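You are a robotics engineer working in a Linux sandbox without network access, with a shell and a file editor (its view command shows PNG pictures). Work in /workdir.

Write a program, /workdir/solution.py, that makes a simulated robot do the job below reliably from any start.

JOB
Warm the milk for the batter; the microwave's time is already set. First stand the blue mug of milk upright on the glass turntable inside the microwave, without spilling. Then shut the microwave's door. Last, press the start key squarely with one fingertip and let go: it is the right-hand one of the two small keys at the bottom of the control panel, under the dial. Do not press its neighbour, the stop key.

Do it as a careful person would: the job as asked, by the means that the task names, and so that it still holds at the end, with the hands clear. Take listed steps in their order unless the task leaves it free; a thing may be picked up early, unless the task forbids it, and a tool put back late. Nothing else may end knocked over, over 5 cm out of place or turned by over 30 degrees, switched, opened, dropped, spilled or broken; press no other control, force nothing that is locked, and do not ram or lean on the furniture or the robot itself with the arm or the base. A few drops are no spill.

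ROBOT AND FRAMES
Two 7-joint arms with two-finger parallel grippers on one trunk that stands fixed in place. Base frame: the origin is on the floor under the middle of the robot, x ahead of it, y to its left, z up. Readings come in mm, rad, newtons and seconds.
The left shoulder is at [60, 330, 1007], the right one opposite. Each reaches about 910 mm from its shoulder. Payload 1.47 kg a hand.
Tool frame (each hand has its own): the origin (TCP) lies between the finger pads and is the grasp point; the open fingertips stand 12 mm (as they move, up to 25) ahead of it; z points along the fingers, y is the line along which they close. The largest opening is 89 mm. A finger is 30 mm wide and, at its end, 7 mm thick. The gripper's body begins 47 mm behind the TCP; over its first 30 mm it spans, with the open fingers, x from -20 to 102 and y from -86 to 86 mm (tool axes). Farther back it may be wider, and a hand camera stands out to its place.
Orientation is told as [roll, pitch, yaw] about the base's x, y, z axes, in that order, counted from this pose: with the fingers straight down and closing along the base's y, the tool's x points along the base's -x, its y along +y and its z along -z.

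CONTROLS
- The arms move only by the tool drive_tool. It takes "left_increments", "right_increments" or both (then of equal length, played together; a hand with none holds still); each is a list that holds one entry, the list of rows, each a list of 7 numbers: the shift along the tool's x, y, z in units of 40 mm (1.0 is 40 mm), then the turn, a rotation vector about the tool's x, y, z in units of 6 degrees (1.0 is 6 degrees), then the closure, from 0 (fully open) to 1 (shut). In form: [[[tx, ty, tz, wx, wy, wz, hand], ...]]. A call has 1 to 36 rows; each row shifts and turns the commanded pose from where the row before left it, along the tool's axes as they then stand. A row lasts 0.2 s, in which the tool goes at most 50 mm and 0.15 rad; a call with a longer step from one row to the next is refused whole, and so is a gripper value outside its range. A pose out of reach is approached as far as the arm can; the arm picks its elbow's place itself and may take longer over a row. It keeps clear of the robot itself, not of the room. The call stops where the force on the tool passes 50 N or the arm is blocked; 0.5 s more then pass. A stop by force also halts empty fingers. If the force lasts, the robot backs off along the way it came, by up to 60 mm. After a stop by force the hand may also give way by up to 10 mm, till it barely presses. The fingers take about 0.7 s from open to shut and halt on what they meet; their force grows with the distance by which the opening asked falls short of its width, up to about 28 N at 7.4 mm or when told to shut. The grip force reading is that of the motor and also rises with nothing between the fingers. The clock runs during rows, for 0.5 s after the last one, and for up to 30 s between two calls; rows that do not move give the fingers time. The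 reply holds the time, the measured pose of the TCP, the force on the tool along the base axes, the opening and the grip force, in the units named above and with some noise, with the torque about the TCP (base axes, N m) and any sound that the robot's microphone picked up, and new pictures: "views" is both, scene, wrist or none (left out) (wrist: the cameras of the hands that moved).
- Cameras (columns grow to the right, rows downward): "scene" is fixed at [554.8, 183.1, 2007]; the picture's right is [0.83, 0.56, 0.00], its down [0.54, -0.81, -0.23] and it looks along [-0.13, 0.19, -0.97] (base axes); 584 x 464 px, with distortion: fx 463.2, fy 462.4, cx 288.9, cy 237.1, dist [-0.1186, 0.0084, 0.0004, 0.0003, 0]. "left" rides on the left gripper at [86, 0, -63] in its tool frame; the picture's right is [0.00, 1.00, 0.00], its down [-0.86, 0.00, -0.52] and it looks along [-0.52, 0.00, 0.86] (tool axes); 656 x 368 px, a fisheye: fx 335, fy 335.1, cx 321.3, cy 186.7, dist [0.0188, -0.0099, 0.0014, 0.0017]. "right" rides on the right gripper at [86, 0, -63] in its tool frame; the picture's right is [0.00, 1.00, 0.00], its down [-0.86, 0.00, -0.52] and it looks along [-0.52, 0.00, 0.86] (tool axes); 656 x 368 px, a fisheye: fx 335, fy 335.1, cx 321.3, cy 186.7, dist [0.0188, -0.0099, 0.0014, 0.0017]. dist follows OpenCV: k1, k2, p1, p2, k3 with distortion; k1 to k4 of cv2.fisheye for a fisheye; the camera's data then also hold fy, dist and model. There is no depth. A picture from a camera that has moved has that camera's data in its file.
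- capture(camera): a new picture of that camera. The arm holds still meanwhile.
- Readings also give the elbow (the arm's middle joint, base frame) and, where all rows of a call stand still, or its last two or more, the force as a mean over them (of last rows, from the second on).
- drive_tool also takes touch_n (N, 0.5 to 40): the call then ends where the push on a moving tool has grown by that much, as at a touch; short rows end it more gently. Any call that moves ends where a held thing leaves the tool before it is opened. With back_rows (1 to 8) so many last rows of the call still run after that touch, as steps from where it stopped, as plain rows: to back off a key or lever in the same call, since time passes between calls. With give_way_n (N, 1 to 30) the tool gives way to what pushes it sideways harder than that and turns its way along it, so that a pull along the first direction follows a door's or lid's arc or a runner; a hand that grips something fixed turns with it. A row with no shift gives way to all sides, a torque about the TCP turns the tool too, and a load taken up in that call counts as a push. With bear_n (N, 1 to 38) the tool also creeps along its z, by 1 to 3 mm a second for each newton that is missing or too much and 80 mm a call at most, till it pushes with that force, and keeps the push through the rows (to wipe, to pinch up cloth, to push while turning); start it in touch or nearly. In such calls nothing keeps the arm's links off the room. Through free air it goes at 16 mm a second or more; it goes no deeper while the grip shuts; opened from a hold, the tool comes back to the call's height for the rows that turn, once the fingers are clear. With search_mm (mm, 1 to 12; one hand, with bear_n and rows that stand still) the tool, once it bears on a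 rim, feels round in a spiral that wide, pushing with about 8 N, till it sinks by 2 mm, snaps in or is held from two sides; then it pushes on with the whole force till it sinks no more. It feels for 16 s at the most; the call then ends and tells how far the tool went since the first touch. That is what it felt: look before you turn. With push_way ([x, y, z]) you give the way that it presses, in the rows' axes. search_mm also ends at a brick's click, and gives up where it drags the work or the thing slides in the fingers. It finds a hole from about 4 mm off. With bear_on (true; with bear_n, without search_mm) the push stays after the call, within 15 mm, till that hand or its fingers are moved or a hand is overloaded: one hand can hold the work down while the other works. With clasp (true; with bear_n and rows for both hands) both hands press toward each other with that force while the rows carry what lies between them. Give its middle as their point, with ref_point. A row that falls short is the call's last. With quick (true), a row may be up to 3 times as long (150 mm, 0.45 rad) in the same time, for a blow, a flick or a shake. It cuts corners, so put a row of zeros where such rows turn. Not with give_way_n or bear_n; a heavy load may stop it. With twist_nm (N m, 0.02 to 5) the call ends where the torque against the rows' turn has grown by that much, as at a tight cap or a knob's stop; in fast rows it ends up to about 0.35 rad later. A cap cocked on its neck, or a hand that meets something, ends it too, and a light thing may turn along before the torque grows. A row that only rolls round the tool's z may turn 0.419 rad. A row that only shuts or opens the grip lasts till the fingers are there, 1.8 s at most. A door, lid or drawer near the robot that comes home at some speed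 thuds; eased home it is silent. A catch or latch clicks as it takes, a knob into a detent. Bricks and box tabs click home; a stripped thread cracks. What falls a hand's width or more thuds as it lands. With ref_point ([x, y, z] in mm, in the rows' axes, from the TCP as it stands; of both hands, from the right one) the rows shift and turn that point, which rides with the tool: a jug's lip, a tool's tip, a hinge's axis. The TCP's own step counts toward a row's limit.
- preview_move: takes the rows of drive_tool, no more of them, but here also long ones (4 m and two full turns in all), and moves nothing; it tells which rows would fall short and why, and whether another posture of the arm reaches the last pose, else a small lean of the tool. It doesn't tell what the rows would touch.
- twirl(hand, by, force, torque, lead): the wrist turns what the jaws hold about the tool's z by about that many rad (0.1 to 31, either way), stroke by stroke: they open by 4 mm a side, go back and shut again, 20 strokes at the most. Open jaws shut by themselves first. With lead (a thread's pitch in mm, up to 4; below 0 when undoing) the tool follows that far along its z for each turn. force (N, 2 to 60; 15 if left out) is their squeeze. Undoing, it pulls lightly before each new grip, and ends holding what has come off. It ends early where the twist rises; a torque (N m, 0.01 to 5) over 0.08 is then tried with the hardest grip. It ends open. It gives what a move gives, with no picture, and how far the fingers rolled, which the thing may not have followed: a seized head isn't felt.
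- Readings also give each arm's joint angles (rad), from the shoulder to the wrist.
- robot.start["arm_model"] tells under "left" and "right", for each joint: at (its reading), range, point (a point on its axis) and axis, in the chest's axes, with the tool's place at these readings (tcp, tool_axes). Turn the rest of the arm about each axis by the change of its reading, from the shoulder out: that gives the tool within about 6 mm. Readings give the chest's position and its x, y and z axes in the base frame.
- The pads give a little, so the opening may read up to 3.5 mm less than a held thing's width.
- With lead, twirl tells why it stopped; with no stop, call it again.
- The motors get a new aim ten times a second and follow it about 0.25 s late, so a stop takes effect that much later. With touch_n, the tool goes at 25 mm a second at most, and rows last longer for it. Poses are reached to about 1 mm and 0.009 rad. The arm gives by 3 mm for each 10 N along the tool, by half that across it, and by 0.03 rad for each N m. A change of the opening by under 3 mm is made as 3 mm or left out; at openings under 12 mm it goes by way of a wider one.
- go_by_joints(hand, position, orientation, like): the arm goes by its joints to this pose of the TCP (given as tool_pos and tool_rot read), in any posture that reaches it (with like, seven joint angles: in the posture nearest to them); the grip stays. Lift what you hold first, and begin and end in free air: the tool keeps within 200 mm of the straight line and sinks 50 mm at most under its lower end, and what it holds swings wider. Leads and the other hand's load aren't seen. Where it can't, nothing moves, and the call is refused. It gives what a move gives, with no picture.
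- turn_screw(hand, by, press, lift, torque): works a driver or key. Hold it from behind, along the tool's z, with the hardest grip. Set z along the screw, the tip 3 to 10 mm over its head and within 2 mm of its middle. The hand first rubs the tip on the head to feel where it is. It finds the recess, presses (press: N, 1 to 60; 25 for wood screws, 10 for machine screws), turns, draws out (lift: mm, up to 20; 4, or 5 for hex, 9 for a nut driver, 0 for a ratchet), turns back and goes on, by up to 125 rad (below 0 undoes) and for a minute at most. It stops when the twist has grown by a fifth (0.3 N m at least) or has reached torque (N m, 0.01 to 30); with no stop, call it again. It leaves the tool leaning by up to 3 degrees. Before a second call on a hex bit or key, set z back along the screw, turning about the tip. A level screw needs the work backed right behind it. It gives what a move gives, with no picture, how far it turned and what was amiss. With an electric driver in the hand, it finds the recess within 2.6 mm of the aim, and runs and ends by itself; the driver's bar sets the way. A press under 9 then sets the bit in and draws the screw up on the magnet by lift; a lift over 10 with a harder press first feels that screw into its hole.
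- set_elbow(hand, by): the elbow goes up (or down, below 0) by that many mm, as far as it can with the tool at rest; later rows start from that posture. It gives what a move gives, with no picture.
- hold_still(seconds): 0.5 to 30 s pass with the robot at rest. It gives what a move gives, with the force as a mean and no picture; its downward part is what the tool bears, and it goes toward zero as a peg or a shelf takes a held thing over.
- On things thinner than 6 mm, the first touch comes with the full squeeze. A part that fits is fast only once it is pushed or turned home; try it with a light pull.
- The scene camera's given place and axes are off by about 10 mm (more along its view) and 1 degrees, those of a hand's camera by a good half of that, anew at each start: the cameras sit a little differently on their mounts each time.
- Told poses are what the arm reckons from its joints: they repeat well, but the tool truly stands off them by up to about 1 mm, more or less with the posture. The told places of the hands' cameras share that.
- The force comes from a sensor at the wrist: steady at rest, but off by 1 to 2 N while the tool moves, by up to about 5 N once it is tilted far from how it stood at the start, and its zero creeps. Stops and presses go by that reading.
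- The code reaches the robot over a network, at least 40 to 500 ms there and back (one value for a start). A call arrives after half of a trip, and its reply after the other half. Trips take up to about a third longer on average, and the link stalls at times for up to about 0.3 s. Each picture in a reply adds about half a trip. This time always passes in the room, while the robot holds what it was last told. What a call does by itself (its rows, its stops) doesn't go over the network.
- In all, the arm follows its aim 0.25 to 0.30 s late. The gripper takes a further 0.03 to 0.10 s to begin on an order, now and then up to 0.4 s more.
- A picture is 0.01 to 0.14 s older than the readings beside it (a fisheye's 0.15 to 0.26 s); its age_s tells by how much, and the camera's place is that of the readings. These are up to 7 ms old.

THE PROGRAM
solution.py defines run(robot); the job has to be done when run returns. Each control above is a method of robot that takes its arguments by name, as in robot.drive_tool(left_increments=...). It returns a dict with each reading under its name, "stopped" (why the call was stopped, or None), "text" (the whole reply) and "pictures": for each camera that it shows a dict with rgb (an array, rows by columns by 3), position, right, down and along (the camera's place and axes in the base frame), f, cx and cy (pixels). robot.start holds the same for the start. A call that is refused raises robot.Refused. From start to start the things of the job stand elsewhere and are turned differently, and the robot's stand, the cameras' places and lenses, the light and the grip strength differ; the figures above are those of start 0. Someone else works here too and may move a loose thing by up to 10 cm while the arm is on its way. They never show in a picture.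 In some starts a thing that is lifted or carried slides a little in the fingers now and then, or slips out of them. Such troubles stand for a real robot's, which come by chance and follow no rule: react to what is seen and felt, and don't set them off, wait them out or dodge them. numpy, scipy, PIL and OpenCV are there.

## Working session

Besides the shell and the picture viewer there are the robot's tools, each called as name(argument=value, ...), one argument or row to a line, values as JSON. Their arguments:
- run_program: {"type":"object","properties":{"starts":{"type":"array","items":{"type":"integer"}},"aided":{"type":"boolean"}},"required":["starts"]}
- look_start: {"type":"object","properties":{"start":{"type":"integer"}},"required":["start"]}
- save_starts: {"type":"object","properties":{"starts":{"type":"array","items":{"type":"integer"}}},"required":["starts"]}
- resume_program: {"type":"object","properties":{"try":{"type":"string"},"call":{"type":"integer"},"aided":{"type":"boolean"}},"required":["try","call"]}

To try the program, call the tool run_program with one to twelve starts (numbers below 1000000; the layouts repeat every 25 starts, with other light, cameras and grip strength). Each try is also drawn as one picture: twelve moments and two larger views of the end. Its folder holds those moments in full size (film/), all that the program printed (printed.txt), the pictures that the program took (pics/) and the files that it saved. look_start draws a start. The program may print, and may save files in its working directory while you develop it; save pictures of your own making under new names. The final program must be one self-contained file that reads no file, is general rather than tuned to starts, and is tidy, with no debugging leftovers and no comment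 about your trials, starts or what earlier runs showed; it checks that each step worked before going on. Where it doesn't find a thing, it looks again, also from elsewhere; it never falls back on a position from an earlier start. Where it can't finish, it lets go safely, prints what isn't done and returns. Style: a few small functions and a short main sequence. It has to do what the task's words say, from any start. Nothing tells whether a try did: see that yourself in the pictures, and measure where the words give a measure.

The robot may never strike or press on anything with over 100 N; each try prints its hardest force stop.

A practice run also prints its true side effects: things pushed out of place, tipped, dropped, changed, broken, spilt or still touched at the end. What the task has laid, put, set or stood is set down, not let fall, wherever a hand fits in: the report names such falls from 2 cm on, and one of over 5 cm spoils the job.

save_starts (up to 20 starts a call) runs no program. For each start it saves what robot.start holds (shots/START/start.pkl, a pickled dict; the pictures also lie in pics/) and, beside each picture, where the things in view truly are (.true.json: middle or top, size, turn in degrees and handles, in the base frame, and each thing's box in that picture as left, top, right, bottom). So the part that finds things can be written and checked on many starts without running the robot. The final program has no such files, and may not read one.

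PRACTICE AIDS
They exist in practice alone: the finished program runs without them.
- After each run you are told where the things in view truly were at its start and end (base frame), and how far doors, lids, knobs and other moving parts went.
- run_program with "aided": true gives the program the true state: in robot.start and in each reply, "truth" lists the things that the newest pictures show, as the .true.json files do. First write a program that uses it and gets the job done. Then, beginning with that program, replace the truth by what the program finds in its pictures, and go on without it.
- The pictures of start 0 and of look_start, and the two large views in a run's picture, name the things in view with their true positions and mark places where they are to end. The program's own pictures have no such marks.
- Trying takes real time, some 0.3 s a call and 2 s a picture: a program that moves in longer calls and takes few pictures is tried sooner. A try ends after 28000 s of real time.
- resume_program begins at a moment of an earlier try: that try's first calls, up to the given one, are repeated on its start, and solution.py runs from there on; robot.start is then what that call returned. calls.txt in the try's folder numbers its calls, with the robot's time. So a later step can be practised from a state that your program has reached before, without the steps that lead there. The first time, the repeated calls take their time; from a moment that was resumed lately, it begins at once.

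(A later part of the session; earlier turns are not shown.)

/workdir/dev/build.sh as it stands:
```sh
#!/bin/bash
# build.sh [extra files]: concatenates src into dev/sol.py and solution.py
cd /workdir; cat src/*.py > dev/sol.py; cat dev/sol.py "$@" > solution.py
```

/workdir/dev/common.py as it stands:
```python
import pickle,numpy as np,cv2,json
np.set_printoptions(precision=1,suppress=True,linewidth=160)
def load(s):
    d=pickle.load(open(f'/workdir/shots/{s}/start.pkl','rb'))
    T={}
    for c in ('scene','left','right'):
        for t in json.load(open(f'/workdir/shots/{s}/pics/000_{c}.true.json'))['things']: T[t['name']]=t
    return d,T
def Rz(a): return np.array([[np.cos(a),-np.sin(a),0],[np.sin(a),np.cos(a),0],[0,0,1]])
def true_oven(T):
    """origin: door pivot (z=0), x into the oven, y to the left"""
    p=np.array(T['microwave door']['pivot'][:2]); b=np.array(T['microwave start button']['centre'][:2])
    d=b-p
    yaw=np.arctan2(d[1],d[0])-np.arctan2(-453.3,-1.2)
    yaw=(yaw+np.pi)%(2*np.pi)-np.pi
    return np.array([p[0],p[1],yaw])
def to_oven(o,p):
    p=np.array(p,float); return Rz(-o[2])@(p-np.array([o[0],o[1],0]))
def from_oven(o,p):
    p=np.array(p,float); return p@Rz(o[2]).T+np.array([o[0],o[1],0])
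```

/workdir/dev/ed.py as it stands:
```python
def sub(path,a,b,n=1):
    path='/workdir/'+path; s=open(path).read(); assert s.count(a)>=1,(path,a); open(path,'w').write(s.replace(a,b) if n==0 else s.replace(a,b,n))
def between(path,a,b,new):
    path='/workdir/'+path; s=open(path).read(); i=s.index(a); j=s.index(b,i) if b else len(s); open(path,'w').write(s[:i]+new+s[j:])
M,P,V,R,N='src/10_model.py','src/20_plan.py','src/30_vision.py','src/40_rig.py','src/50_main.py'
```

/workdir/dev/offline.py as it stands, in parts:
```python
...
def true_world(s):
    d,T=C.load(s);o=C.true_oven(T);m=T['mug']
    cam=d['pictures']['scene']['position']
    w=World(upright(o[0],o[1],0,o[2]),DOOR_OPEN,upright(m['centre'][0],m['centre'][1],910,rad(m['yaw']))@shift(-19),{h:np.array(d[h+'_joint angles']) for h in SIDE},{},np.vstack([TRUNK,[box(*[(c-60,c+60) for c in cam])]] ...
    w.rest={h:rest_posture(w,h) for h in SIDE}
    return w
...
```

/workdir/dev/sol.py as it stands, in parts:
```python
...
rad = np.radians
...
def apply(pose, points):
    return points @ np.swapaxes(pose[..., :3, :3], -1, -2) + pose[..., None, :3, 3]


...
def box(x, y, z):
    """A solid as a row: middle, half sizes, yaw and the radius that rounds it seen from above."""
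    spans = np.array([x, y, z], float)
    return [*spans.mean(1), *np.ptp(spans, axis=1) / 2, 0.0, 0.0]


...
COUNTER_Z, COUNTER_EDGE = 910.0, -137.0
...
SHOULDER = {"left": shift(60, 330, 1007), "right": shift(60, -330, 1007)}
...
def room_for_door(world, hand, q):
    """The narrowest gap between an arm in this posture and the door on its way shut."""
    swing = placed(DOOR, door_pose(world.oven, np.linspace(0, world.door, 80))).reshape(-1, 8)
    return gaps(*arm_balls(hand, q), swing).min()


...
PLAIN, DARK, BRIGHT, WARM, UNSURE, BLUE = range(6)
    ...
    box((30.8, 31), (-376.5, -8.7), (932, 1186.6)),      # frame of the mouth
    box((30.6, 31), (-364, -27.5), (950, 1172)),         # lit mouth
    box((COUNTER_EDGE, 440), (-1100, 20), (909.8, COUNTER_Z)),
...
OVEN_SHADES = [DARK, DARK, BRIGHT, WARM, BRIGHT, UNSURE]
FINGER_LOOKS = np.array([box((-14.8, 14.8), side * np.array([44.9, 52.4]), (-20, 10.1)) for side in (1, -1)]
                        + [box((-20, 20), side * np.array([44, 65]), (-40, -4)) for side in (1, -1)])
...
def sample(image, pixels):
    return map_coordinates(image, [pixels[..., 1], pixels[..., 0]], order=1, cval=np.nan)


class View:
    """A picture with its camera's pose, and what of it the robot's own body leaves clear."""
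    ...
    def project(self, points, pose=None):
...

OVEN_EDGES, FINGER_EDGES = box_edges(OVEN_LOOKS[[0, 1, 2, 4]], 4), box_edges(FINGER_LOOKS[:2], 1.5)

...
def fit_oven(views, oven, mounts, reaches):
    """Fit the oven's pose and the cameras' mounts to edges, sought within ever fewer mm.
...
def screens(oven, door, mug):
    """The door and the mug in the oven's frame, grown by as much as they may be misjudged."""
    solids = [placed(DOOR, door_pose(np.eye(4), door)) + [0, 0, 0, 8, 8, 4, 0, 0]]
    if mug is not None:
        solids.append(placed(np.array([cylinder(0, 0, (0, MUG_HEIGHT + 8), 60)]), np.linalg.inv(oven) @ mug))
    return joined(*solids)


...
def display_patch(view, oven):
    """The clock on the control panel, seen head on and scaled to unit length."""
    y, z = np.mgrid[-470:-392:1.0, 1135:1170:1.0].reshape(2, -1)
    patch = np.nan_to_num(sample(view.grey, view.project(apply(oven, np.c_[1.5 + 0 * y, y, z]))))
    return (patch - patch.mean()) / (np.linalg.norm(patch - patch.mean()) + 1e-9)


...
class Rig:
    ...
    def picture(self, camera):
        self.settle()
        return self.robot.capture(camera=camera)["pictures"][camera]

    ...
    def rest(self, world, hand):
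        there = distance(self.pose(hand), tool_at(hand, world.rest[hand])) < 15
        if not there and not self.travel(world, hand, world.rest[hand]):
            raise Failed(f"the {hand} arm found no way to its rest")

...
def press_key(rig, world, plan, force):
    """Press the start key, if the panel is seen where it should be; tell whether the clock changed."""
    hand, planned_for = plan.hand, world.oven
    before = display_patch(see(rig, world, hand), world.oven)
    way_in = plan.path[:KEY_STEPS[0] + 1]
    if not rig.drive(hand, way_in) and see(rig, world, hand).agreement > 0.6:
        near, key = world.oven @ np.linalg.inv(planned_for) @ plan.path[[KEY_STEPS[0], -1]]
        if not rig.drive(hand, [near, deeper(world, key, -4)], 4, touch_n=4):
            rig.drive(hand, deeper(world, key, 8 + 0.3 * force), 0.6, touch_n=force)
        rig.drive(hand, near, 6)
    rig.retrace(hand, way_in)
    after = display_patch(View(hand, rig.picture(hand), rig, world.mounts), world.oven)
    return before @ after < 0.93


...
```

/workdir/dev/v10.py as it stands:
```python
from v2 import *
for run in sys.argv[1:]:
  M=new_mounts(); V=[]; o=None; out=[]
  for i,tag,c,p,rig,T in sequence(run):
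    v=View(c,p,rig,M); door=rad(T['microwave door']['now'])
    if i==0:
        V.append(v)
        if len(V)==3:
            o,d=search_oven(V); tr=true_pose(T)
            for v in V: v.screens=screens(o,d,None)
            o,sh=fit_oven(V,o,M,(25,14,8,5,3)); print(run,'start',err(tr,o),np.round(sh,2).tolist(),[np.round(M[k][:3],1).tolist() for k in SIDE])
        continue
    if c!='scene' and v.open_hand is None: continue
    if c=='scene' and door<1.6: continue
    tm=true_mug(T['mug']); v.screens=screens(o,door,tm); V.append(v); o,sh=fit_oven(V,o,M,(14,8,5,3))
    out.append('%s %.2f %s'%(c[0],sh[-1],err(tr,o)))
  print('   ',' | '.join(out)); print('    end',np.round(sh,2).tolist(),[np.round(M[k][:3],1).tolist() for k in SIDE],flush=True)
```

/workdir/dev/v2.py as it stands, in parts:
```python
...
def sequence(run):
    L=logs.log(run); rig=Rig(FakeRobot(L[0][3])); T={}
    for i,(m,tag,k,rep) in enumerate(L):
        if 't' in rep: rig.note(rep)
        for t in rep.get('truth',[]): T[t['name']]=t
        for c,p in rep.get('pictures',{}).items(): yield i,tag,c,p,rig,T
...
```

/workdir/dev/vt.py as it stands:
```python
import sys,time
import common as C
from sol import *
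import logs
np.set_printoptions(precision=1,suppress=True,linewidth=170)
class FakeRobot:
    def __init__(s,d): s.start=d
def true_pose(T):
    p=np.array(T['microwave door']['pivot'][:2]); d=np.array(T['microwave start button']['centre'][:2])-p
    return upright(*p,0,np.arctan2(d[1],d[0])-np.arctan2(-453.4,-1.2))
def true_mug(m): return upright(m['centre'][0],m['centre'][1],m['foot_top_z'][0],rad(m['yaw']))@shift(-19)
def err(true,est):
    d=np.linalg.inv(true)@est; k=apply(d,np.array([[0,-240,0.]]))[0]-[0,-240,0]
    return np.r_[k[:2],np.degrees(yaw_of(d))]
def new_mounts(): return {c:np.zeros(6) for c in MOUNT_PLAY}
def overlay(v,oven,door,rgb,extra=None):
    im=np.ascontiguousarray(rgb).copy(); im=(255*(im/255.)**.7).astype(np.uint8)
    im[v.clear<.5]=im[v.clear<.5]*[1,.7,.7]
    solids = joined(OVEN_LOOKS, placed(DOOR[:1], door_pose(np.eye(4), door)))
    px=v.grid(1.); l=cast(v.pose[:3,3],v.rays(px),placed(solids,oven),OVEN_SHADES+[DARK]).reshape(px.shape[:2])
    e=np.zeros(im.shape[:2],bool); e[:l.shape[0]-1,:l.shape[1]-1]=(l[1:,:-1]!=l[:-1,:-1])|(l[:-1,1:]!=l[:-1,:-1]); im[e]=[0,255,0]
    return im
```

View /workdir/dev/z.png

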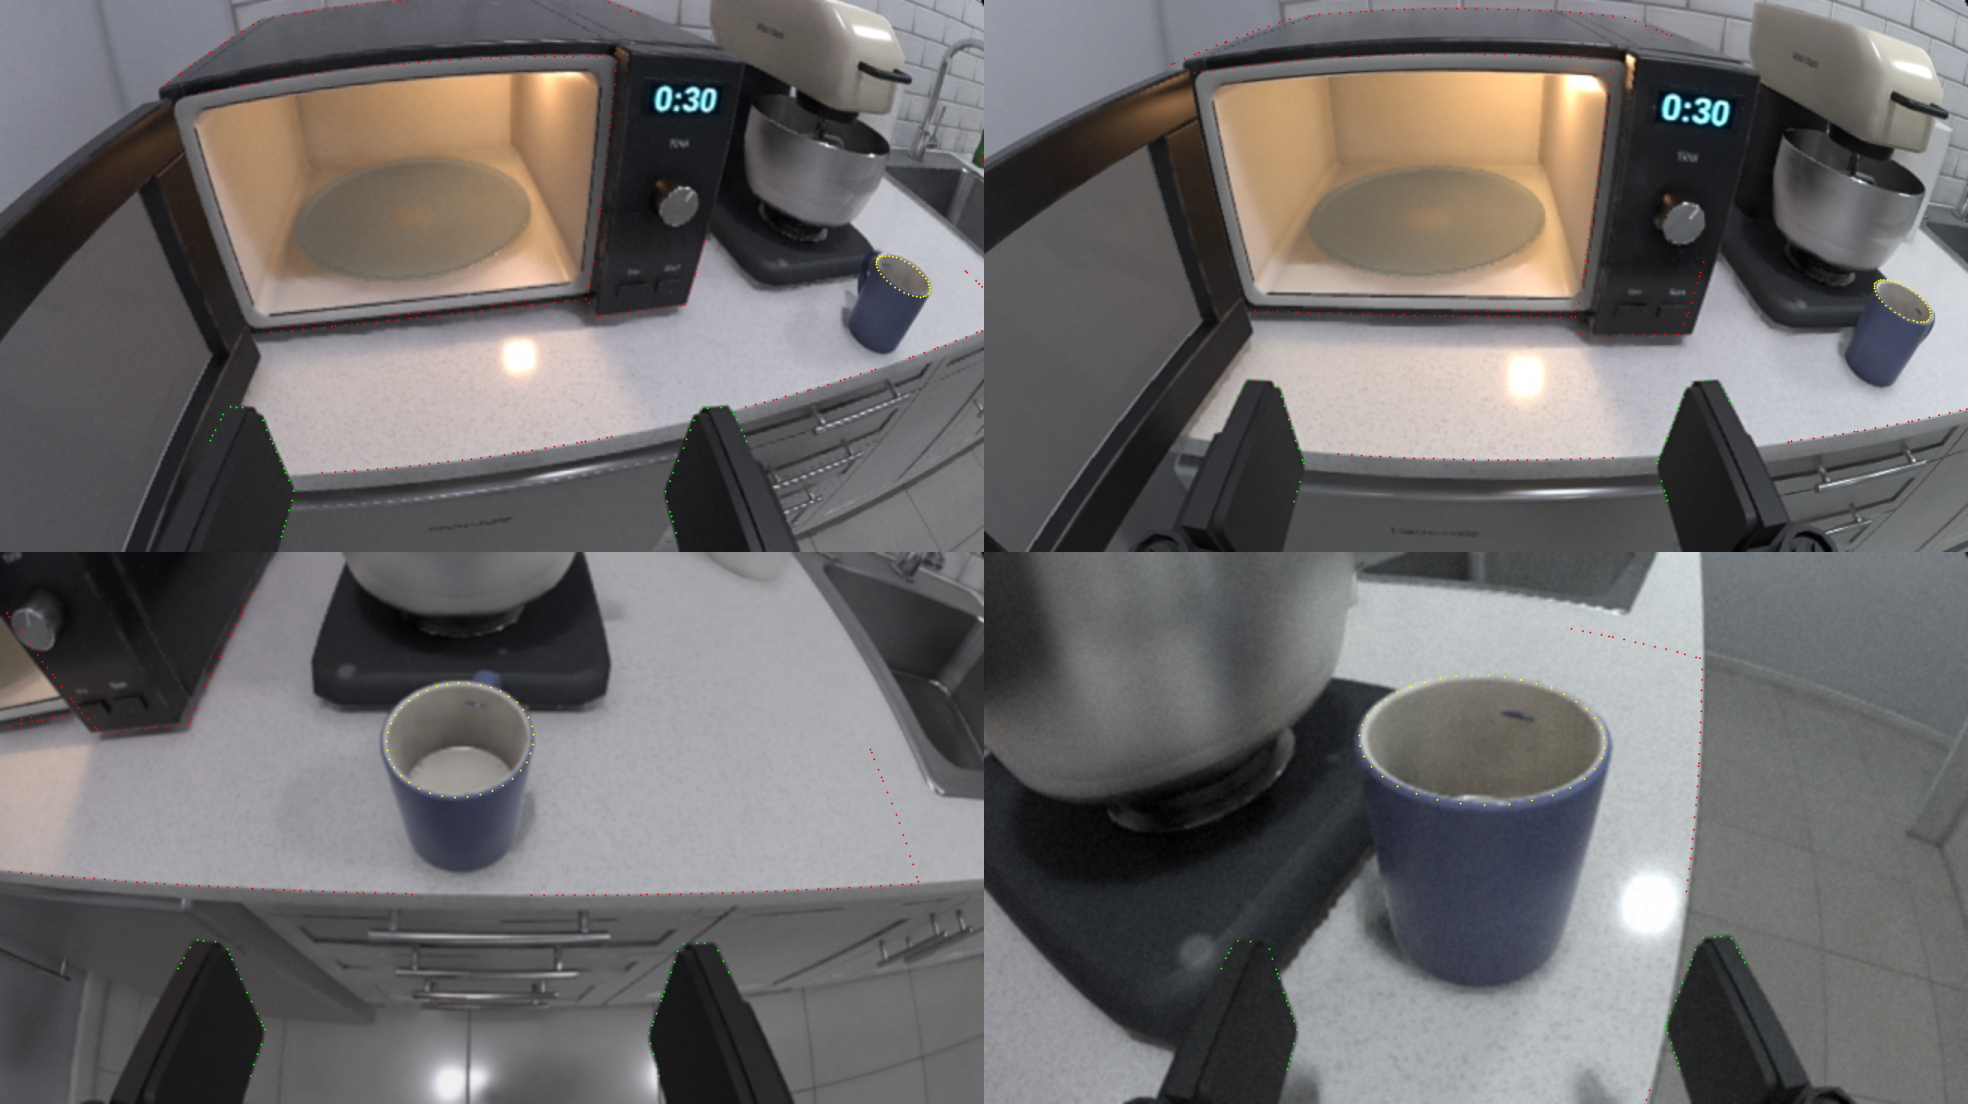

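```bash
cd /workdir/dev && cat > v12.py <<'EOF'
from v2 import *
prof={k:[] for k in 'RLBT'}
off=np.arange(-20,20.1,.5)
for run in sys.argv[1:]:
  M=new_mounts(); V=[]; keep=[]
  for i,tag,c,p,rig,T in sequence(run):
    if i==0: tr=true_pose(T)
    v=View(c,p,rig,M)
    if c=='scene' or v.open_hand is None: continue
    door=rad(T['microwave door']['now']); v.screens=screens(tr,door,true_mug(T['mug'])); V.append(v)
    if i and not keep: keep.append(v)
  o,sh=fit_oven(V,tr,M,(8,5,3)); v=keep[0]; t=np.linspace(0,1,30)[None]; O=off[:,None]
  for k,(y,z) in dict(R=(-364+O+0*t,1000+130*t+0*O),L=(-27.5-O+0*t,1000+130*t+0*O),B=(-330+270*t+0*O,950+O+0*t),T=(-330+270*t+0*O,1172-O+0*t)).items():
    g=np.nanmedian(sample(v.grey,v.project(apply(o,np.stack([30.6+0*y,y,z],-1)))),1); prof[k].append(g)
for k in prof: print(k,' '.join('%d:%.2f'%(a,b) for a,b in zip(off[::2],np.nanmean(prof[k],0)[::2]) if -18<=a<=8))
for k in prof:
    P=np.array(prof[k]); r=np.nan_to_num(P[:,4:]-P[:,:-4]); r[:,abs(off[2:-2])>5]=0; print(k,off[2:-2][r.argmax(1)],r.max(1).round(2).tolist())
EOF
OMP_NUM_THREADS=1 python v12.py 014_start{9,1,2,5,6,7,8,11,12} 2>&1 | grep -v Warn
```

```text
R -18:0.20 -17:0.20 -16:0.20 -15:0.21 -14:0.23 -13:0.26 -12:0.30 -11:0.34 -10:0.36 -9:0.37 -8:0.38 -7:0.38 -6:0.38 -5:0.38 -4:0.37 -3:0.35 -2:0.35 -1:0.38 0:0.45 1:0.54 2:0.61 3:0.66 4:0.68 5:0.69 6:0.70 7:0.70 8:0.70
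L -18:0.38 -17:0.45 -16:0.50 -15:0.53 -14:0.55 -13:0.56 -12:0.56 -11:0.57 -10:0.58 -9:0.59 -8:0.60 -7:0.59 -6:0.57 -5:0.55 -4:0.55 -3:0.60 -2:0.68 -1:0.77 0:0.84 1:0.87 2:0.88 3:0.88 4:0.88 5:0.88 6:0.88 7:0.88 8:0.87
B -18:0.39 -17:0.48 -16:0.57 -15:0.64 -14:0.69 -13:0.72 -12:0.74 -11:0.75 -10:0.76 -9:0.77 -8:0.77 -7:0.76 -6:0.74 -5:0.70 -4:0.64 -3:0.58 -2:0.54 -1:0.56 0:0.62 1:0.71 2:0.81 3:0.88 4:0.92 5:0.94 6:0.94 7:0.94 8:0.93
T -18:0.15 -17:0.18 -16:0.25 -15:0.39 -14:0.53 -13:0.62 -12:0.64 -11:0.63 -10:0.61 -9:0.60 -8:0.58 -7:0.57 -6:0.56 -5:0.54 -4:0.51 -3:0.46 -2:0.43 -1:0.48 0:0.60 1:0.71 2:0.78 3:0.81 4:0.81 5:0.80 6:0.80 7:0.80 8:0.80
R [1.  0.  1.  0.  0.  1.  0.  1.5 0. ] [0.14000000059604645, 0.20000000298023224, 0.17000000178813934, 0.18000000715255737, 0.20000000298023224, 0.18000000715255737, 0.18000000715255737, 0.1599999964237213, 0.1599999964237213]
L [-2.5 -0.5 -2.5 -1.5 -1.5 -2.  -1.5 -2.5 -1. ] [0.20999999344348907, 0.1899999976158142, 0.1599999964237213, 0.1899999976158142, 0.20000000298023224, 0.25, 0.1599999964237213, 0.2199999988079071, 0.12999999523162842]
B [1.  1.  1.  1.  1.  1.  1.  1.  1.5] [0.1899999976158142, 0.18000000715255737, 0.14000000059604645, 0.2199999988079071, 0.23999999463558197, 0.20999999344348907, 0.1899999976158142, 0.1899999976158142, 0.15000000596046448]
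T [ 0.   0.5 -0.5  0.  -0.5  0.   0.   0.   0. ] [0.23000000417232513, 0.25, 0.20000000298023224, 0.25, 0.27000001072883606, 0.30000001192092896, 0.20999999344348907, 0.25999999046325684, 0.17000000178813934]
```

```bash
cd /workdir/dev && cat > e1.py <<'EOF'
from ed import *
between(V,'''    box((30.6, 31), (-364, -27.5)''','''FINGER_LOOKS =''','''    box((30.7, 31), (-366, -23.5), (948.5, 1174.5)),     # seam inside the frame
    box((30.6, 31), (-363.5, -26), (951, 1172)),         # lit mouth
    box((COUNTER_EDGE, 440), (-1100, 20), (909.8, COUNTER_Z)),
    box((5, 450), (-1150, -590), (909, 1270)),           # mixer and paper towel
    box((-200, 450), (-2000, -1080), (909, 912)),        # sink
])
OVEN_SHADES = [DARK, DARK, BRIGHT, DARK, WARM, BRIGHT, UNSURE, UNSURE]
''')
sub(V,'OVEN_LOOKS[[0, 1, 2, 4]]','OVEN_LOOKS[[0, 1, 2, 4, 5]]')
sub(N,'''    after = display_patch(View(hand, rig.picture(hand), rig, world.mounts), world.oven)
    return before @ after < 0.93
''','''    views = (View(hand, rig.picture(hand), rig, world.mounts) for _ in range(4))
    return any(before @ display_patch(view, world.oven) < 0.93 for view in views)
''')
EOF
python e1.py; ./build.sh; cat v1.py | head -30
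(OMP_NUM_THREADS=1 python v10.py 014_start{3,9,1,2,5,6} > a.txt 2>&1 &
OMP_NUM_THREADS=1 python v10.py 014_start{7,8,11,12,14,24} > b.txt 2>&1 ; wait); sleep 5; cat a.txt b.txt | grep -v "    end" | cut -c1-210
```

```text
from vt import *
for s in map(int,sys.argv[1:]):
    d,T=C.load(s); rig=Rig(FakeRobot(d)); M=new_mounts(); t=time.time()
    V=[View(c,d['pictures'][c],rig,M) for c in ('left','right','scene')]
    o,door=search_oven(V); tr=true_pose(T); t1=time.time()
    for v in V: v.door=door
    o2,share=fit_oven(V,o,M); t2=time.time(); a=door_angle(V,o2)
    print(s,err(tr,o),'%.0f'%np.degrees(door),err(tr,o2),'%.2f door %.1f'%(share,np.degrees(a)),'t %.1f %.1f %.1f'%(t1-t,t2-t1,time.time()-t2),flush=True)
014_start3 start [ -0.9 -15.2   0.2] [0.88, 0.8, 0.95] [[-3.2, -3.5, 8.8], [2.5, 3.0, 9.1]]
    s 0.87 [ -0.7 -14.2   0.2] | r 0.98 [0.4 0.2 0.3] | r 0.94 [ 0.5 -0.1  0.1] | r 0.98 [ 0.7 -0.3  0.2] | r 0.98 [ 0.8 -0.6  0.1] | l 0.90 [ 1.  -0.6  0.1] | s 0.87 [ 1.  -0.6  0.1] | l 0.98 [ 1.2 -0.7  0.1] 
014_start9 start [-3.7 -1.7  0.4] [0.91, 0.94, 0.94] [[3.6, -2.0, -1.6], [6.9, 1.4, 8.2]]
    s 0.92 [-3.6 -1.7  0.4] | l 0.98 [ 1.7 -0.4  0.1] | r 0.99 [ 1.6 -0.2 -0. ] | r 0.69 [ 1.3 -6.   0. ] | r 0.99 [ 1.3 -0.5  0. ] | l 0.96 [ 1.1 -0.6  0.1] | l 0.96 [ 1.  -0.5  0.1] | l 0.87 [ 0.9 -0.5  0.1] 
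014_start1 start [-0.3  0.  -0. ] [0.95, 0.95, 0.96] [[-4.0, -3.7, -6.7], [0.7, -3.4, -5.7]]
    s 0.95 [-0.5 -0.3 -0. ] | l 0.98 [ 0.2 -0.8 -0.1] | r 0.98 [ 0.7 -0.6  0.1] | r 0.90 [ 0.8 -0.4  0.1] | r 0.99 [ 0.8 -0.6  0.1] | r 0.94 [ 0.9 -0.5  0.1] | r 0.98 [ 0.6 -0.8  0.1] | r 0.89 [ 0.7 -0.5  0.1] 
014_start2 start [ 0.3 -1.  -0.1] [0.92, 1.0, 0.82] [[1.3, 0.5, -1.3], [3.0, -1.0, 1.0]]
    s 0.91 [ 0.2 -1.  -0.1] | l 0.98 [ 2.  -1.6 -0.1] | l 0.98 [ 1.8 -1.5 -0. ] | l 0.94 [ 2.  -1.1  0.2] | l 0.99 [ 1.9 -1.1  0.2] | l 0.96 [ 1.8 -1.   0.2] | l 0.98 [ 1.5 -0.8  0.3] | l 0.93 [ 1.4 -0.7  0.3] 
014_start5 start [ 1.  -2.1 -0. ] [0.93, 0.96, 0.97] [[-5.1, 5.9, -2.2], [1.0, 3.8, 7.1]]
    s 0.93 [ 1.1 -2.1  0. ] | l 0.98 [ 0.1 -1.7 -0.1] | r 0.99 [ 0.8 -1.2  0.1] | r 0.88 [ 0.9 -1.2  0.2] | r 0.98 [ 0.7 -1.3  0.2] | r 0.99 [ 0.7 -1.2  0.2] | r 0.97 [ 0.7 -1.1  0.2] | r 0.99 [ 0.6 -1.   0.2]
014_start6 start [2.2 6.  0.2] [0.94, 0.98, 0.9] [[-2.9, 2.2, -2.7], [-4.2, 1.5, 2.5]]
    s 0.95 [1.8 3.6 0.2] | l 0.98 [ 0.5 -1.3 -0.1] | r 0.97 [ 1.4 -0.   0. ] | r 1.00 [ 1.7  0.5 -0. ] | r 0.92 [ 1.  -1.8  0.1] | r 0.97 [ 1.  -1.5  0.1] | r 0.97 [ 1.1 -1.2  0.1] | r 0.98 [ 1.1 -1.1  0. ]
014_start7 start [ 1.7 -0.1 -0.2] [0.93, 0.93, 0.99] [[3.8, -0.7, -3.0], [3.5, -1.4, -1.6]]
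    s 0.91 [ 1.8  0.  -0.2] | l 0.99 [-0.1 -0.2 -0.1] | r 0.98 [0.1 0.2 0.1] | r 0.83 [0.2 0.6 0.2] | r 0.98 [0.3 0.2 0.2] | l 0.98 [0.3 0.3 0.2] | l 0.97 [ 0.3 -0.2  0.2] | l 0.97 [ 0.4 -0.   0.2] | l 1.00 [ 0
014_start8 start [2.5 1.1 0.4] [0.93, 0.91, 0.29] [[3.2, 2.8, -10.5], [-2.1, 2.0, -2.1]]
    s 0.94 [2.6 1.1 0.5] | l 0.98 [-0.2  4.6  0.7] | l 1.00 [0.4 2.7 0.5] | r 0.70 [ 1.7 -0.1  0.1] | r 0.98 [ 1.5 -0.9  0. ] | r 0.91 [ 1.5 -0.7  0. ] | r 1.00 [ 1.5 -0.6  0.1] | r 0.99 [ 1.5 -0.6  0.1]
014_start11 start [ 1.1 -1.5  0.2] [0.93, 0.9, 0.98] [[-6.0, -0.8, -0.2], [-3.2, 7.6, -0.7]]
    s 0.97 [ 1.  -1.4  0.2] | l 0.99 [ 2.9 -0.9  0.1] | l 0.99 [ 2.6 -1.4 -0. ] | l 0.96 [ 2.6 -1.3 -0. ] | l 0.98 [ 2.4 -1.4  0. ] | l 0.92 [ 2.1 -1.3  0.1] | l 1.00 [ 2.  -1.3  0.1] | l 0.91 [ 1.6 -1.2  0.2]
014_start12 start [1.7 1.  0.1] [0.83, 0.95, 0.83] [[6.5, 2.6, -4.0], [-2.2, 3.4, -1.9]]
    s 0.84 [1.6 1.  0.1] | l 0.98 [ 1. -0. -0.] | l 0.97 [ 0.8 -0.3 -0. ] | r 0.83 [ 1.1  0.  -0. ] | r 0.97 [ 1.  -1.1 -0. ] | l 0.94 [ 0.9 -0.9  0. ] | l 1.00 [ 1.  -0.7  0. ] | l 0.97 [ 0.9 -0.6  0.1]
014_start14 start [ 1.1 -1.3  0. ] [0.85, 0.9, 0.97] [[1.6, 0.8, 0.3], [0.5, 3.1, 1.5]]
    s 0.93 [ 1.1 -1.2  0. ] | l 0.99 [ 0.  -2.4 -0.2] | l 0.99 [ 0.9 -1.8 -0. ] | r 0.93 [ 1.2 -1.7  0.1] | r 0.98 [ 1.5 -0.9  0.1] | r 0.89 [ 1.5 -0.8  0.1] | r 0.97 [ 1.3 -0.6  0.2] | r 1.00 [ 1.3 -0.5  0.2] 
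014_start24 start [-0.9 -3.5  0.2] [0.93, 0.94, 0.92] [[-4.8, 0.7, -2.1], [-1.5, 1.2, 0.5]]
    s 0.91 [-1.1 -3.6  0.2] | l 0.98 [ 0.6 -1.3  0.1] | r 0.97 [ 0.5 -0.6  0.3] | l 1.00 [ 0.5 -0.6  0.3] | l 0.94 [ 0.5 -0.6  0.2] | l 0.97 [ 0.5 -0.6  0.2] | l 0.97 [ 0.7 -1.3  0.2] | r 0.99 [ 0.6 -1.3  0.2] 
```

```bash
cd /workdir/dev && OMP_NUM_THREADS=1 python v9.py 014_start9 41 40 | tail -2; cp z.png z9.png; n=$(grep "see" ../runs/014_start8/trace.txt | sed -n 4p | cut -d' ' -f1); OMP_NUM_THREADS=1 python v9.py 014_start8 $n $n | tail -5; python -c "
import cv2,numpy as np
a=np.hstack([cv2.imread('z9.png'),cv2.imread('z.png')]); cv2.imwrite('z.png',cv2.resize(a,None,fx=.75,fy=.75,interpolation=cv2.INTER_AREA))"
```

```text
35 right [ 1.6 -0.2 -0. ] [0.91, 0.91, 0.94, 0.92, 0.98, 0.99] [1.6, 0.2, 0.9, -0.9, 0.9, 0.7]
40 right [ 1.3 -6.   0. ] [0.91, 0.94, 0.92, 0.92, 0.94, 0.77, 0.69] [2.0, 0.2, 0.9, -0.9, -0.8, 0.9]
start [2.6 1.1 0.5] [0.93, 0.91, 0.3] {'scene': [-0.1, 0.1, -0.4, 0.2, 0.5, -0.3], 'left': [0.8, 0.7, -1.2, -0.9, -0.5, 0.3], 'right': [-0.5, 0.5, -0.2, -0.2, 0.2, 0.6]}
15 scene [2.6 1.  0.5] [0.94, 0.91, 0.3, 0.94] [-0.2, 0.1, -0.4, 0.3, 0.6, -0.3]
23 left [-0.2  4.6  0.7] [0.94, 0.92, 0.29, 0.94, 0.98] [0.6, 0.8, -1.2, -0.6, 0.2, -0.3]
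33 left [0.2 2.9 0.5] [0.94, 0.92, 0.32, 0.94, 0.98, 1.0] [0.4, 0.8, -1.2, -0.6, 0.8, -0.4]
53 right [ 1.7 -0.1  0.1] [0.93, 0.92, 0.72, 0.93, 0.98, 1.0, 0.7] [-0.5, 0.5, -0.2, -0.1, 0.2, 1.3]
```

View /workdir/dev/z.png

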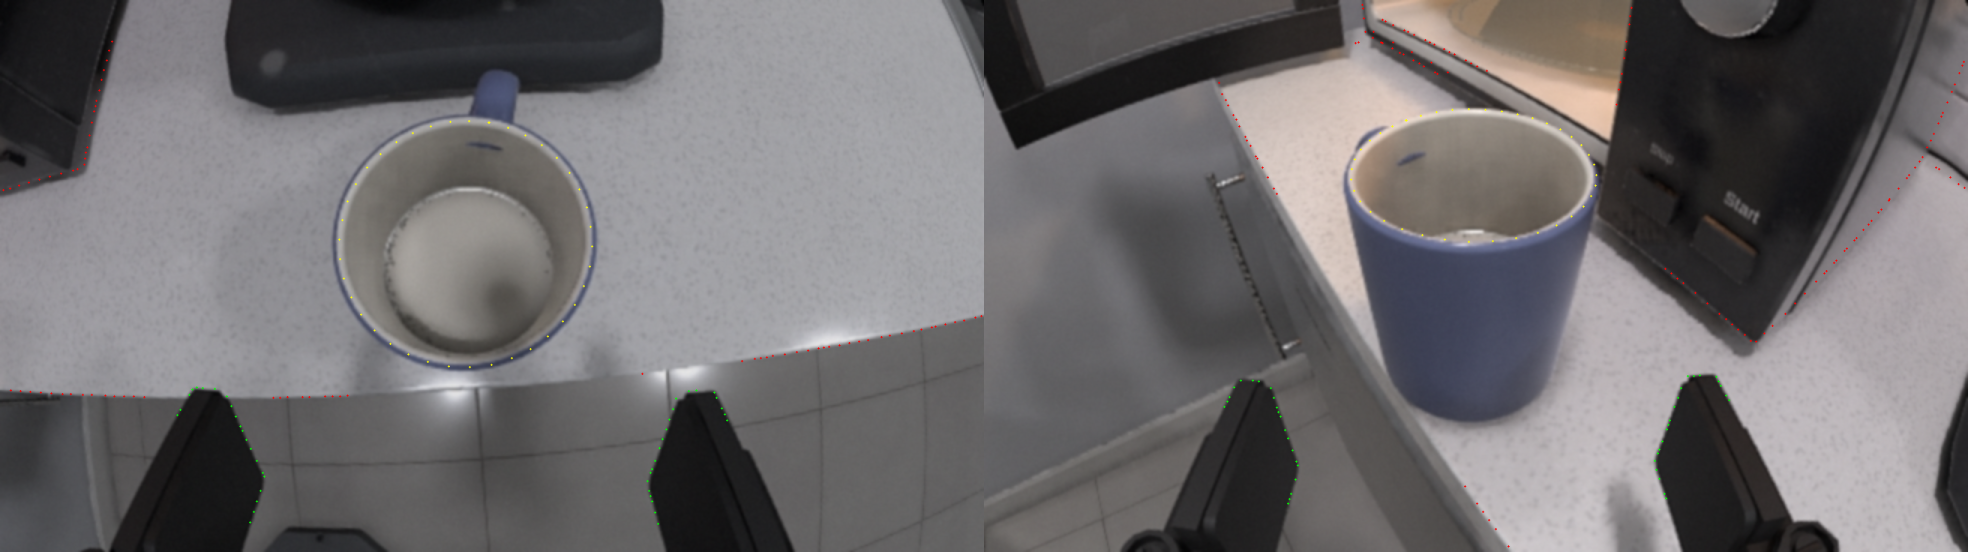

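```bash
cd /workdir/dev && cp ../src/30_vision.py /tmp/v_before.py && cat > e1.py <<'EOF'
from ed import *
sub(V,'''        # sink
])
OVEN_SHADES = [DARK, DARK, BRIGHT, DARK, WARM, BRIGHT, UNSURE, UNSURE]''','''        # sink
    box((1.5, 385), (-485.6, 1.5), (909, 910.1)),        # shadow under the oven
])
OVEN_SHADES = [DARK, DARK, BRIGHT, DARK, WARM, BRIGHT, UNSURE, UNSURE, UNSURE]''')
EOF
python e1.py; ./build.sh
(OMP_NUM_THREADS=1 python v10.py 014_start{3,9,1,2,5,6} > a.txt 2>&1 &
OMP_NUM_THREADS=1 python v10.py 014_start{7,8,11,12,14,24} > b.txt 2>&1 ; wait); sleep 5; cat a.txt b.txt | grep -v "    end" | sed 's/\[\[.*//; s/  */ /g' | cut -c1-260
```

```text
014_start3 start [ -1.7 -15.3 0.2] [0.82, 0.94, 0.98] 
 s 0.84 [ -1.7 -14.7 0.2] | r 0.97 [0.4 0.6 0.3] | r 1.00 [0.6 0.1 0.1] | r 0.97 [ 0.7 -0.4 0.2] | r 0.98 [ 0.8 -0.6 0.1] | l 0.98 [ 1. -0.5 0.1] | s 0.82 [ 1. -0.5 0.1] | l 0.98 [ 1.2 -0.7 0.1] | s 0.81 [ 1.1 -0.7 0.1] | l 0.98 [ 1.2 -0.8 0.1] | l 0.98 [ 1.2 
014_start9 start [-4.3 -1.9 0.3] [0.81, 0.99, 0.98] 
 s 0.81 [-4.3 -2. 0.3] | l 0.98 [ 1.8 -0.4 0.1] | r 0.99 [ 1.7 -0.2 -0. ] | r 1.00 [ 1.7 -0.2 -0. ] | r 0.98 [ 1.3 -0.6 0. ] | l 0.96 [ 1.1 -0.6 0.1] | l 0.97 [ 1. -0.5 0.1] | l 0.87 [ 0.9 -0.5 0.1] | l 1.00 [ 0.9 -0.4 0.1] | l 0.88 [ 0.7 -0.4 0.1]
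014_start1 start [-1.1 0.7 -0. ] [0.95, 0.91, 0.97] 
 s 0.96 [-1.2 0.4 -0. ] | l 0.98 [ 0.2 -1.1 -0.1] | r 0.98 [ 0.7 -1.1 0. ] | r 0.85 [ 0.8 -0.8 0.1] | r 1.00 [ 0.9 -0.9 0.1] | r 0.99 [ 1. -0.6 0.1] | r 0.98 [ 0.6 -1. 0.1] | r 0.96 [ 0.7 -0.5 0.1] | r 1.00 [ 0.7 -0.5 0.1] | r 0.97 [ 0.8 -0.4 0.1]
014_start2 start [-0.8 -1.7 -0.1] [0.83, 0.99, 0.95] 
 s 0.83 [-0.8 -1.7 -0.1] | l 0.98 [ 2.3 -1.6 -0.2] | l 0.98 [ 2.1 -1.6 -0.1] | l 0.93 [ 2.2 -1.1 0.1] | l 0.99 [ 1.9 -1.1 0.2] | l 0.93 [ 1.8 -1. 0.2] | l 0.97 [ 1.5 -0.8 0.3] | l 0.93 [ 1.4 -0.7 0.3] | l 1.00 [ 1.3 -0.7 0.3] | l 0.91 [ 1.3 -0.6 0.3]
014_start5 start [-0.1 -2.2 0. ] [0.86, 0.97, 0.97] 
 s 0.85 [ 0.1 -2.1 0. ] | l 0.98 [ 0.3 -1.7 -0.1] | r 0.99 [ 1. -1.2 0.1] | r 0.87 [ 1. -1.2 0.1] | r 0.97 [ 0.8 -1.3 0.2] | r 0.99 [ 0.8 -1.2 0.2] | r 0.95 [ 0.8 -1.1 0.2] | r 0.99 [ 0.8 -1. 0.2]
014_start6 start [ 1.2 10.3 0.3] [0.85, 0.98, 0.96] 
 s 0.86 [1.1 5.6 0.3] | l 0.98 [ 0.7 -1.5 -0.2] | r 0.99 [ 1.3 -1. 0. ] | r 1.00 [ 1.6 -0.6 -0. ] | r 0.94 [ 0.9 -2.4 0.1] | r 0.98 [ 0.9 -2.1 0.1] | r 1.00 [ 1. -1.5 0.1] | r 0.98 [ 1.1 -1.3 0. ]
014_start7 start [ 0.4 -0.4 -0.2] [0.83, 0.98, 0.99] 
 s 0.84 [ 0.5 -0.4 -0.2] | l 0.99 [ 0.2 -0.3 -0.1] | r 0.98 [0.3 0.4 0.1] | r 0.68 [0.3 0.5 0.1] | r 0.99 [0.4 0.2 0.1] | l 0.97 [0.4 0.3 0.2] | l 0.97 [ 0.4 -0.2 0.1] | l 0.98 [ 0.4 -0. 0.2] | l 1.00 [ 0.4 -0.1 0.2] | l 0.98 [0.4 0. 0.2]
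014_start8 start [0. 1. 0.4] [0.86, 0.96, 0.94] 
 s 0.85 [-0. 1. 0.4] | l 0.98 [ 1.1 -0.4 -0.1] | l 0.99 [ 1.8 -0.2 0.1] | r 0.80 [ 1.8 -0.2 0. ] | r 0.98 [ 1.6 -0.8 -0. ] | r 0.94 [ 1.6 -0.7 0. ] | r 1.00 [ 1.6 -0.6 0. ] | r 0.97 [ 1.5 -0.5 0. ]
014_start11 start [ 0.7 -1.5 0.2] [0.94, 0.94, 0.99] 
 s 0.95 [ 0.7 -1.5 0.2] | l 0.99 [ 2.9 -1.2 0. ] | l 0.99 [ 2.6 -1.6 -0.1] | l 0.95 [ 2.6 -1.4 -0.1] | l 0.98 [ 2.4 -1.5 -0. ] | l 0.91 [ 2.2 -1.4 0. ] | l 1.00 [ 2.1 -1.3 0.1] | l 0.89 [ 1.8 -1.3 0.1]
014_start12 start [0.8 0.5 0.1] [0.75, 0.97, 0.94] 
 s 0.73 [0.7 0.5 0.1] | l 0.98 [ 1.1 -0.2 -0.1] | l 0.98 [ 0.9 -0.5 -0. ] | r 0.97 [ 1.1 -0.3 -0. ] | r 0.98 [ 1.1 -1.3 -0. ] | l 0.95 [ 0.9 -1.1 0. ] | l 1.00 [ 1. -0.8 0. ] | l 0.97 [ 0.9 -0.7 0. ]
014_start14 start [-0. -1.2 0. ] [0.94, 0.92, 1.0] 
 s 0.99 [ 0. -1.3 0. ] | l 0.98 [ 0. -2.7 -0.3] | l 0.99 [ 0.9 -2.1 -0.1] | r 0.92 [ 1.2 -1.9 0. ] | r 0.98 [ 1.6 -1. 0.1] | r 0.98 [ 1.5 -0.8 0.1] | r 0.97 [ 1.3 -0.6 0.2] | r 1.00 [ 1.3 -0.5 0.2] | r 1.00 [ 1.3 -0.5 0.2] | r 1.00 [ 1.3 -0.6 0.2]
014_start24 start [-1.8 -3. 0.2] [0.93, 0.95, 0.99] 
 s 0.90 [-1.8 -3.1 0.1] | l 0.98 [ 0.8 -1.2 0.1] | r 0.96 [ 0.7 -0.7 0.2] | l 1.00 [ 0.7 -0.7 0.2] | l 0.99 [ 0.7 -0.8 0.2] | l 0.97 [ 0.7 -0.8 0.2] | l 0.97 [ 0.9 -1.4 0.2] | r 0.97 [ 0.8 -1.3 0.2] | r 1.00 [ 0.8 -1.3 0.2] | r 0.97 [ 0.8 -1.3 0.2]
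```

```bash
cd /workdir && for s in 1 2 5 6 7 8 11 12 14 24; do echo "== $s"; grep -v " see \|search_mug\|guess_mug\|choose None\|find_oven\|display_patch\|end cpu\|heard: click'\]" runs/014_start$s/trace.txt | sed "s/'//g; s/  */ /g" | cut -d' ' -f3- | grep -v "inspect_mug True\|aim_at_mug True\|press_key True" | tr '\n' ';' | cut -c1-900; echo; done
```

```text
== 1
plan_carry right 3.70 {pitch: 0.31, roll: 0.0, depth: 40.19, heading: 0.8, last_heading: 0.44, x: 185.6, y: -190.64};still_fits NO;aim_at_mug False [-0.4 0.8 0. 0.3];plan_carry right 4.96 {pitch: 0.33, roll: 0.0, depth: 36.74, heading: 0.44, last_heading: -0.37, x: 150.31, y: -207.11};slide_of 0.3 3.1 0.62;slide_of -0.4 1.2 0.55;carry True gap 78.1 load 4.5;set_down z 962.3;push_door False 45 -> 44.0;push_home True 4.5;push_door True 0 -> 0.0;

== 2
plan_carry left 3.35 {pitch: 1.36, roll: 3.14, depth: 21.21, heading: -0.4, last_heading: -3.08, x: -85.67, y: -181.61};carry True gap 77.2 load 4.1;set_down z 910.8;plan_carry left 1.22 {pitch: 0.27, roll: 0.0, depth: 38.09, heading: 0.25, last_heading: -0.06, x: 194.97, y: -203.03};slide_of -0.5 0.4 0.64;slide_of -0.6 0.4 0.55;carry True gap 78.4 load 3.9;set_down z 962.3;push_door False 45 -> 45.0;push_home True 3.7;push_door True 0 -> 0.0;

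== 5
plan_carry right 3.75 {pitch: 0.23, roll: 0.0, depth: 29.58, heading: 0.94, last_heading: 0.21, x: 192.14, y: -187.63};slide_of -0.8 0.1 0.66;slide_of -0.5 3.8 0.56;carry True gap 77.1 load 4.8;set_down z 967.8;push_door False 45 -> 44.5;push_home True 4.5;push_door True 0 -> 0.0;

== 6
plan_carry right 1.92 {pitch: 0.22, roll: 0.0, depth: 31.8, heading: -1.16, last_heading: -0.17, x: 182.46, y: -185.48};slide_of 0.4 2.2 0.56;slide_of -0.3 0.4 0.56;carry True gap 77.5 load 4.3;set_down z 961.5;push_door False 45 -> 45.0;push_home True 4.1;push_door True 0 -> 0.0;

== 7
plan_carry right 5.52 {pitch: 1.17, roll: 0.0, depth: 21.47, heading: -0.95, last_heading: 1.17, x: -66.45, y: -526.32};carry True gap 79.2 load 4.7;set_down z 909.9;plan_carry left 1.89 {pitch: 0.21, roll: 0.0, depth: 35.39, heading: -0.64, last_heading: -0.03, x: 179.2, y: -191.88};slide_of -1.0 2.1 0.60;slide_of -0.5 1.5 0.56;carry True gap 78.8 load 5.8;set_down z 961.6;push_door False 45 -> 45.0;push_home True 3.5;push_door True 0 -> 0.0;

== 8
plan_carry right 2.66 {pitch: 0.25, roll: 0.0, depth: 36.84, heading: 1.0, last_heading: 0.35, x: 192.4, y: -196.48};slide_of 0.1 0.0 0.73;slide_of 6.9 2.0 0.64;carry True gap 78.8 load 4.9;set_down z 967.9;push_door False 45 -> 44.0;push_home True 4.1;push_door True 0 -> 0.0;

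== 11
plan_carry left 2.80 {pitch: 0.11, roll: 0.0, depth: 28.45, heading: 0.67, last_heading: 0.44, x: 177.18, y: -209.07};slide_of 1.0 0.1 0.60;slide_of 1.4 1.9 0.56;carry True gap 78.5 load 4.2;set_down z 963.0;push_door False 45 -> 47.5;push_home True 3.8;push_door True 0 -> 0.0;

== 12
plan_carry right 3.76 {pitch: 0.27, roll: 0.0, depth: 39.73, heading: 1.24, last_heading: 0.58, x: 189.33, y: -185.92};slide_of -0.4 0.6 0.69;slide_of -0.1 0.7 0.66;carry True gap 77.5 load 4.4;set_down z 961.6;push_door False 45 -> 45.0;push_home True 5.1;push_door True 0 -> 0.0;

== 14
plan_carry right 2.21 {pitch: 1.35, roll: 3.14, depth: 18.87, heading: -0.83, last_heading: -3.79, x: -79.38, y: -229.63};carry True gap 78.8 load 3.7;set_down z 910.1;plan_carry right 1.28 {pitch: 0.1, roll: 0.0, depth: 28.22, heading: -0.55, last_heading: -0.18, x: 194.65, y: -184.71};slide_of -0.7 0.6 0.63;slide_of -0.6 0.3 0.54;carry True gap 77.6 load 4.6;set_down z 961.6;push_door False 45 -> 45.0;push_home True 4.8;push_door True 0 -> 0.0;

== 24
plan_carry left 2.94 {pitch: 0.11, roll: 0.0, depth: 29.51, heading: -0.74, last_heading: 0.34, x: 194.5, y: -193.46};still_fits NO;aim_at_mug False [ 0.2 1.5 0. -0.2];plan_carry left 2.00 {pitch: 0.13, roll: 0.0, depth: 36.3, heading: -0.73, last_heading: 0.34, x: 194.96, y: -205.41};slide_of -0.4 0.2 0.67;slide_of 0.4 1.9 0.63;carry True gap 77.6 load 5.1;set_down z 962.5;push_door False 45 -> 45.0;push_home True 3.1;push_door True 0 -> 0.0;
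```

```bash
cd /workdir/dev && sed -n 1,25p offline.py; cat > t16.py <<'EOF'
from offline import *
for s in range(25):
    w=true_world(s); w=w[0] if isinstance(w,tuple) else w
    sh=(np.linalg.inv(w.oven)@SHOULDER['left'])[:2,3]
    r=np.hypot(*sh)
    if r<520: print(s,'shoulder axis to hinge %.1f'%r,'angle %.0f'%np.degrees(np.arctan2(-sh[0],-sh[1])),'room %.1f'%room_for_door(w,'left',w.rest['left']),w.rest['left'][0])
EOF
OMP_NUM_THREADS=1 python t16.py; ls ../runs; cat ../runs/012_start17/printed.txt | head -40
```

```text
import sys,time
import common as C
from sol import *
def true_world(s):
    d,T=C.load(s);o=C.true_oven(T);m=T['mug']
    cam=d['pictures']['scene']['position']
    w=World(upright(o[0],o[1],0,o[2]),DOOR_OPEN,upright(m['centre'][0],m['centre'][1],910,rad(m['yaw']))@shift(-19),{h:np.array(d[h+'_joint angles']) for h in SIDE},{},np.vstack([TRUNK,[box(*[(c-60,c+60) for c in cam])]]),[],{})
    w.rest={h:rest_posture(w,h) for h in SIDE}
    return w
def desc(p,way=None):
    if p is None: return 'NONE'
    s='%s c=%.2f'%(p.hand,p.cost)
    if way: s+=' '+' '.join('%s=%.0f'%(k[:6],np.degrees(v[p.index]) if k in('pitch','roll','heading','last_heading') else v[p.index]) for k,v in way.items() if k in('pitch','roll','heading','last_heading','x','y'))
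    return s
if __name__=='__main__':
  for s in map(int,sys.argv[1:]):
    w=true_world(s);t=time.time();out=[]
    for h in SIDE:
        r=find_route(w,h,w.rest[h],89);out.append('rest %s q1=%.1f n=%s'%(h[0],w.rest[h][0],r and len(r)));w.q[h]=w.rest[h]
    for k in range(4):
        way=draw_insertions(w,500);o=carry_options(w,way);p=choose(w,o);out.append('IN '+desc(p,way))
        if p: break
        way=draw_regrasps(w,1000);o=carry_options(w,way);p=choose(w,o);out.append('TURN '+desc(p,way))
        if not p: break
        m=o.movers[p.index,-1,0];w.mug=upright(m[0],m[1],910,m[6]);out.append('h=%.0f'%np.degrees(wrap(m[6]-yaw_of(w.oven))))
4 shoulder axis to hinge 400.7 angle 80 room -46.6 0.25
10 shoulder axis to hinge 499.1 angle 78 room 56.3 -0.2999999999999998
17 shoulder axis to hinge 423.8 angle 77 room -19.5 -0.2999999999999998
22 shoulder axis to hinge 400.7 angle 79 room -44.0 -0.2999999999999998
24 shoulder axis to hinge 444.5 angle 81 room 1.4 -0.1499999999999999
002_start1
004_start23
005_start23
006_start0
007_start1
007_start11
007_start12
007_start14
007_start15
007_start17
007_start2
007_start21
007_start22
007_start24
007_start4
007_start7
008_start17
009_start1
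010_start1
011_start24
012_start17
013_start0
013_start10
014_start1
014_start11
014_start12
014_start14
014_start2
014_start24
014_start3
014_start5
014_start6
014_start7
014_start8
014_start9
  8 go_by l t 17.4 [170.2, 483.6, 1726.9] F [0.1, 0.2, -0.4] gap 89.0 [ 0.04  0.01  0.05 -0.04  0.3  -0.01 -0.32] []
  24 drive l t 70.3 [196.2, 449.3, 1194.8] F [0.6, -0.1, 0.1] gap 0.0  ['the left upper arm leant on something, up to 8 N', "stopped in row 31 (left hand): the force on the tool changed by as much as was asked; the commanded pose now lies on the row's line, as far along as the tool got"]
RES q [-0.3  -0.93 -0.42  2.07  0.13  1.92  0.14] door 90.0 r 76.4 link1 [55.41 52.53] True
   start [-0.2  -0.78 -0.6   1.93  0.06  1.9   0.03]
  32 drive l t 92.9 [189.1, 439.7, 1202.2] F [0.3, 0.4, 0.5] gap 0.0  ['the left upper arm leant on something, up to 7 N', "stopped in row 30 (left hand): the force on the tool changed by as much as was asked; the commanded pose now lies on the row's line, as far along as the tool got"]
RES q [-0.54 -0.88 -0.07  2.02 -0.04  1.98 -0.48] door 89.7 r 74.8 link1 [65.74 35.66] True
   start [-0.54 -0.74 -0.19  1.95 -0.12  1.9  -0.6 ]
  36 go_by l t 101.0 [94.1, 550.4, 1389.5] F [-0.3, -0.4, 0.1] gap 0.0 [-0.63  0.41 -0.17 -0.04  0.58  0.2  -0.5 ] []
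  42 drive l t 118.0 [219.0, 441.0, 1200.6] F [0.5, 0.5, 0.3] gap 0.0  ['the left upper arm leant on something, up to 8 N', "stopped in row 30 (left hand): the force on the tool changed by as much as was asked; the commanded pose now lies on the row's line, as far along as the tool got"]
RES q [-0.7  -0.84  0.07  2.02  0.    1.91  0.78] door 89.2 r 72.2 link1 [68.81 22.  ] True
   start [-0.73 -0.69 -0.03  1.96 -0.06  1.82  0.67]
```

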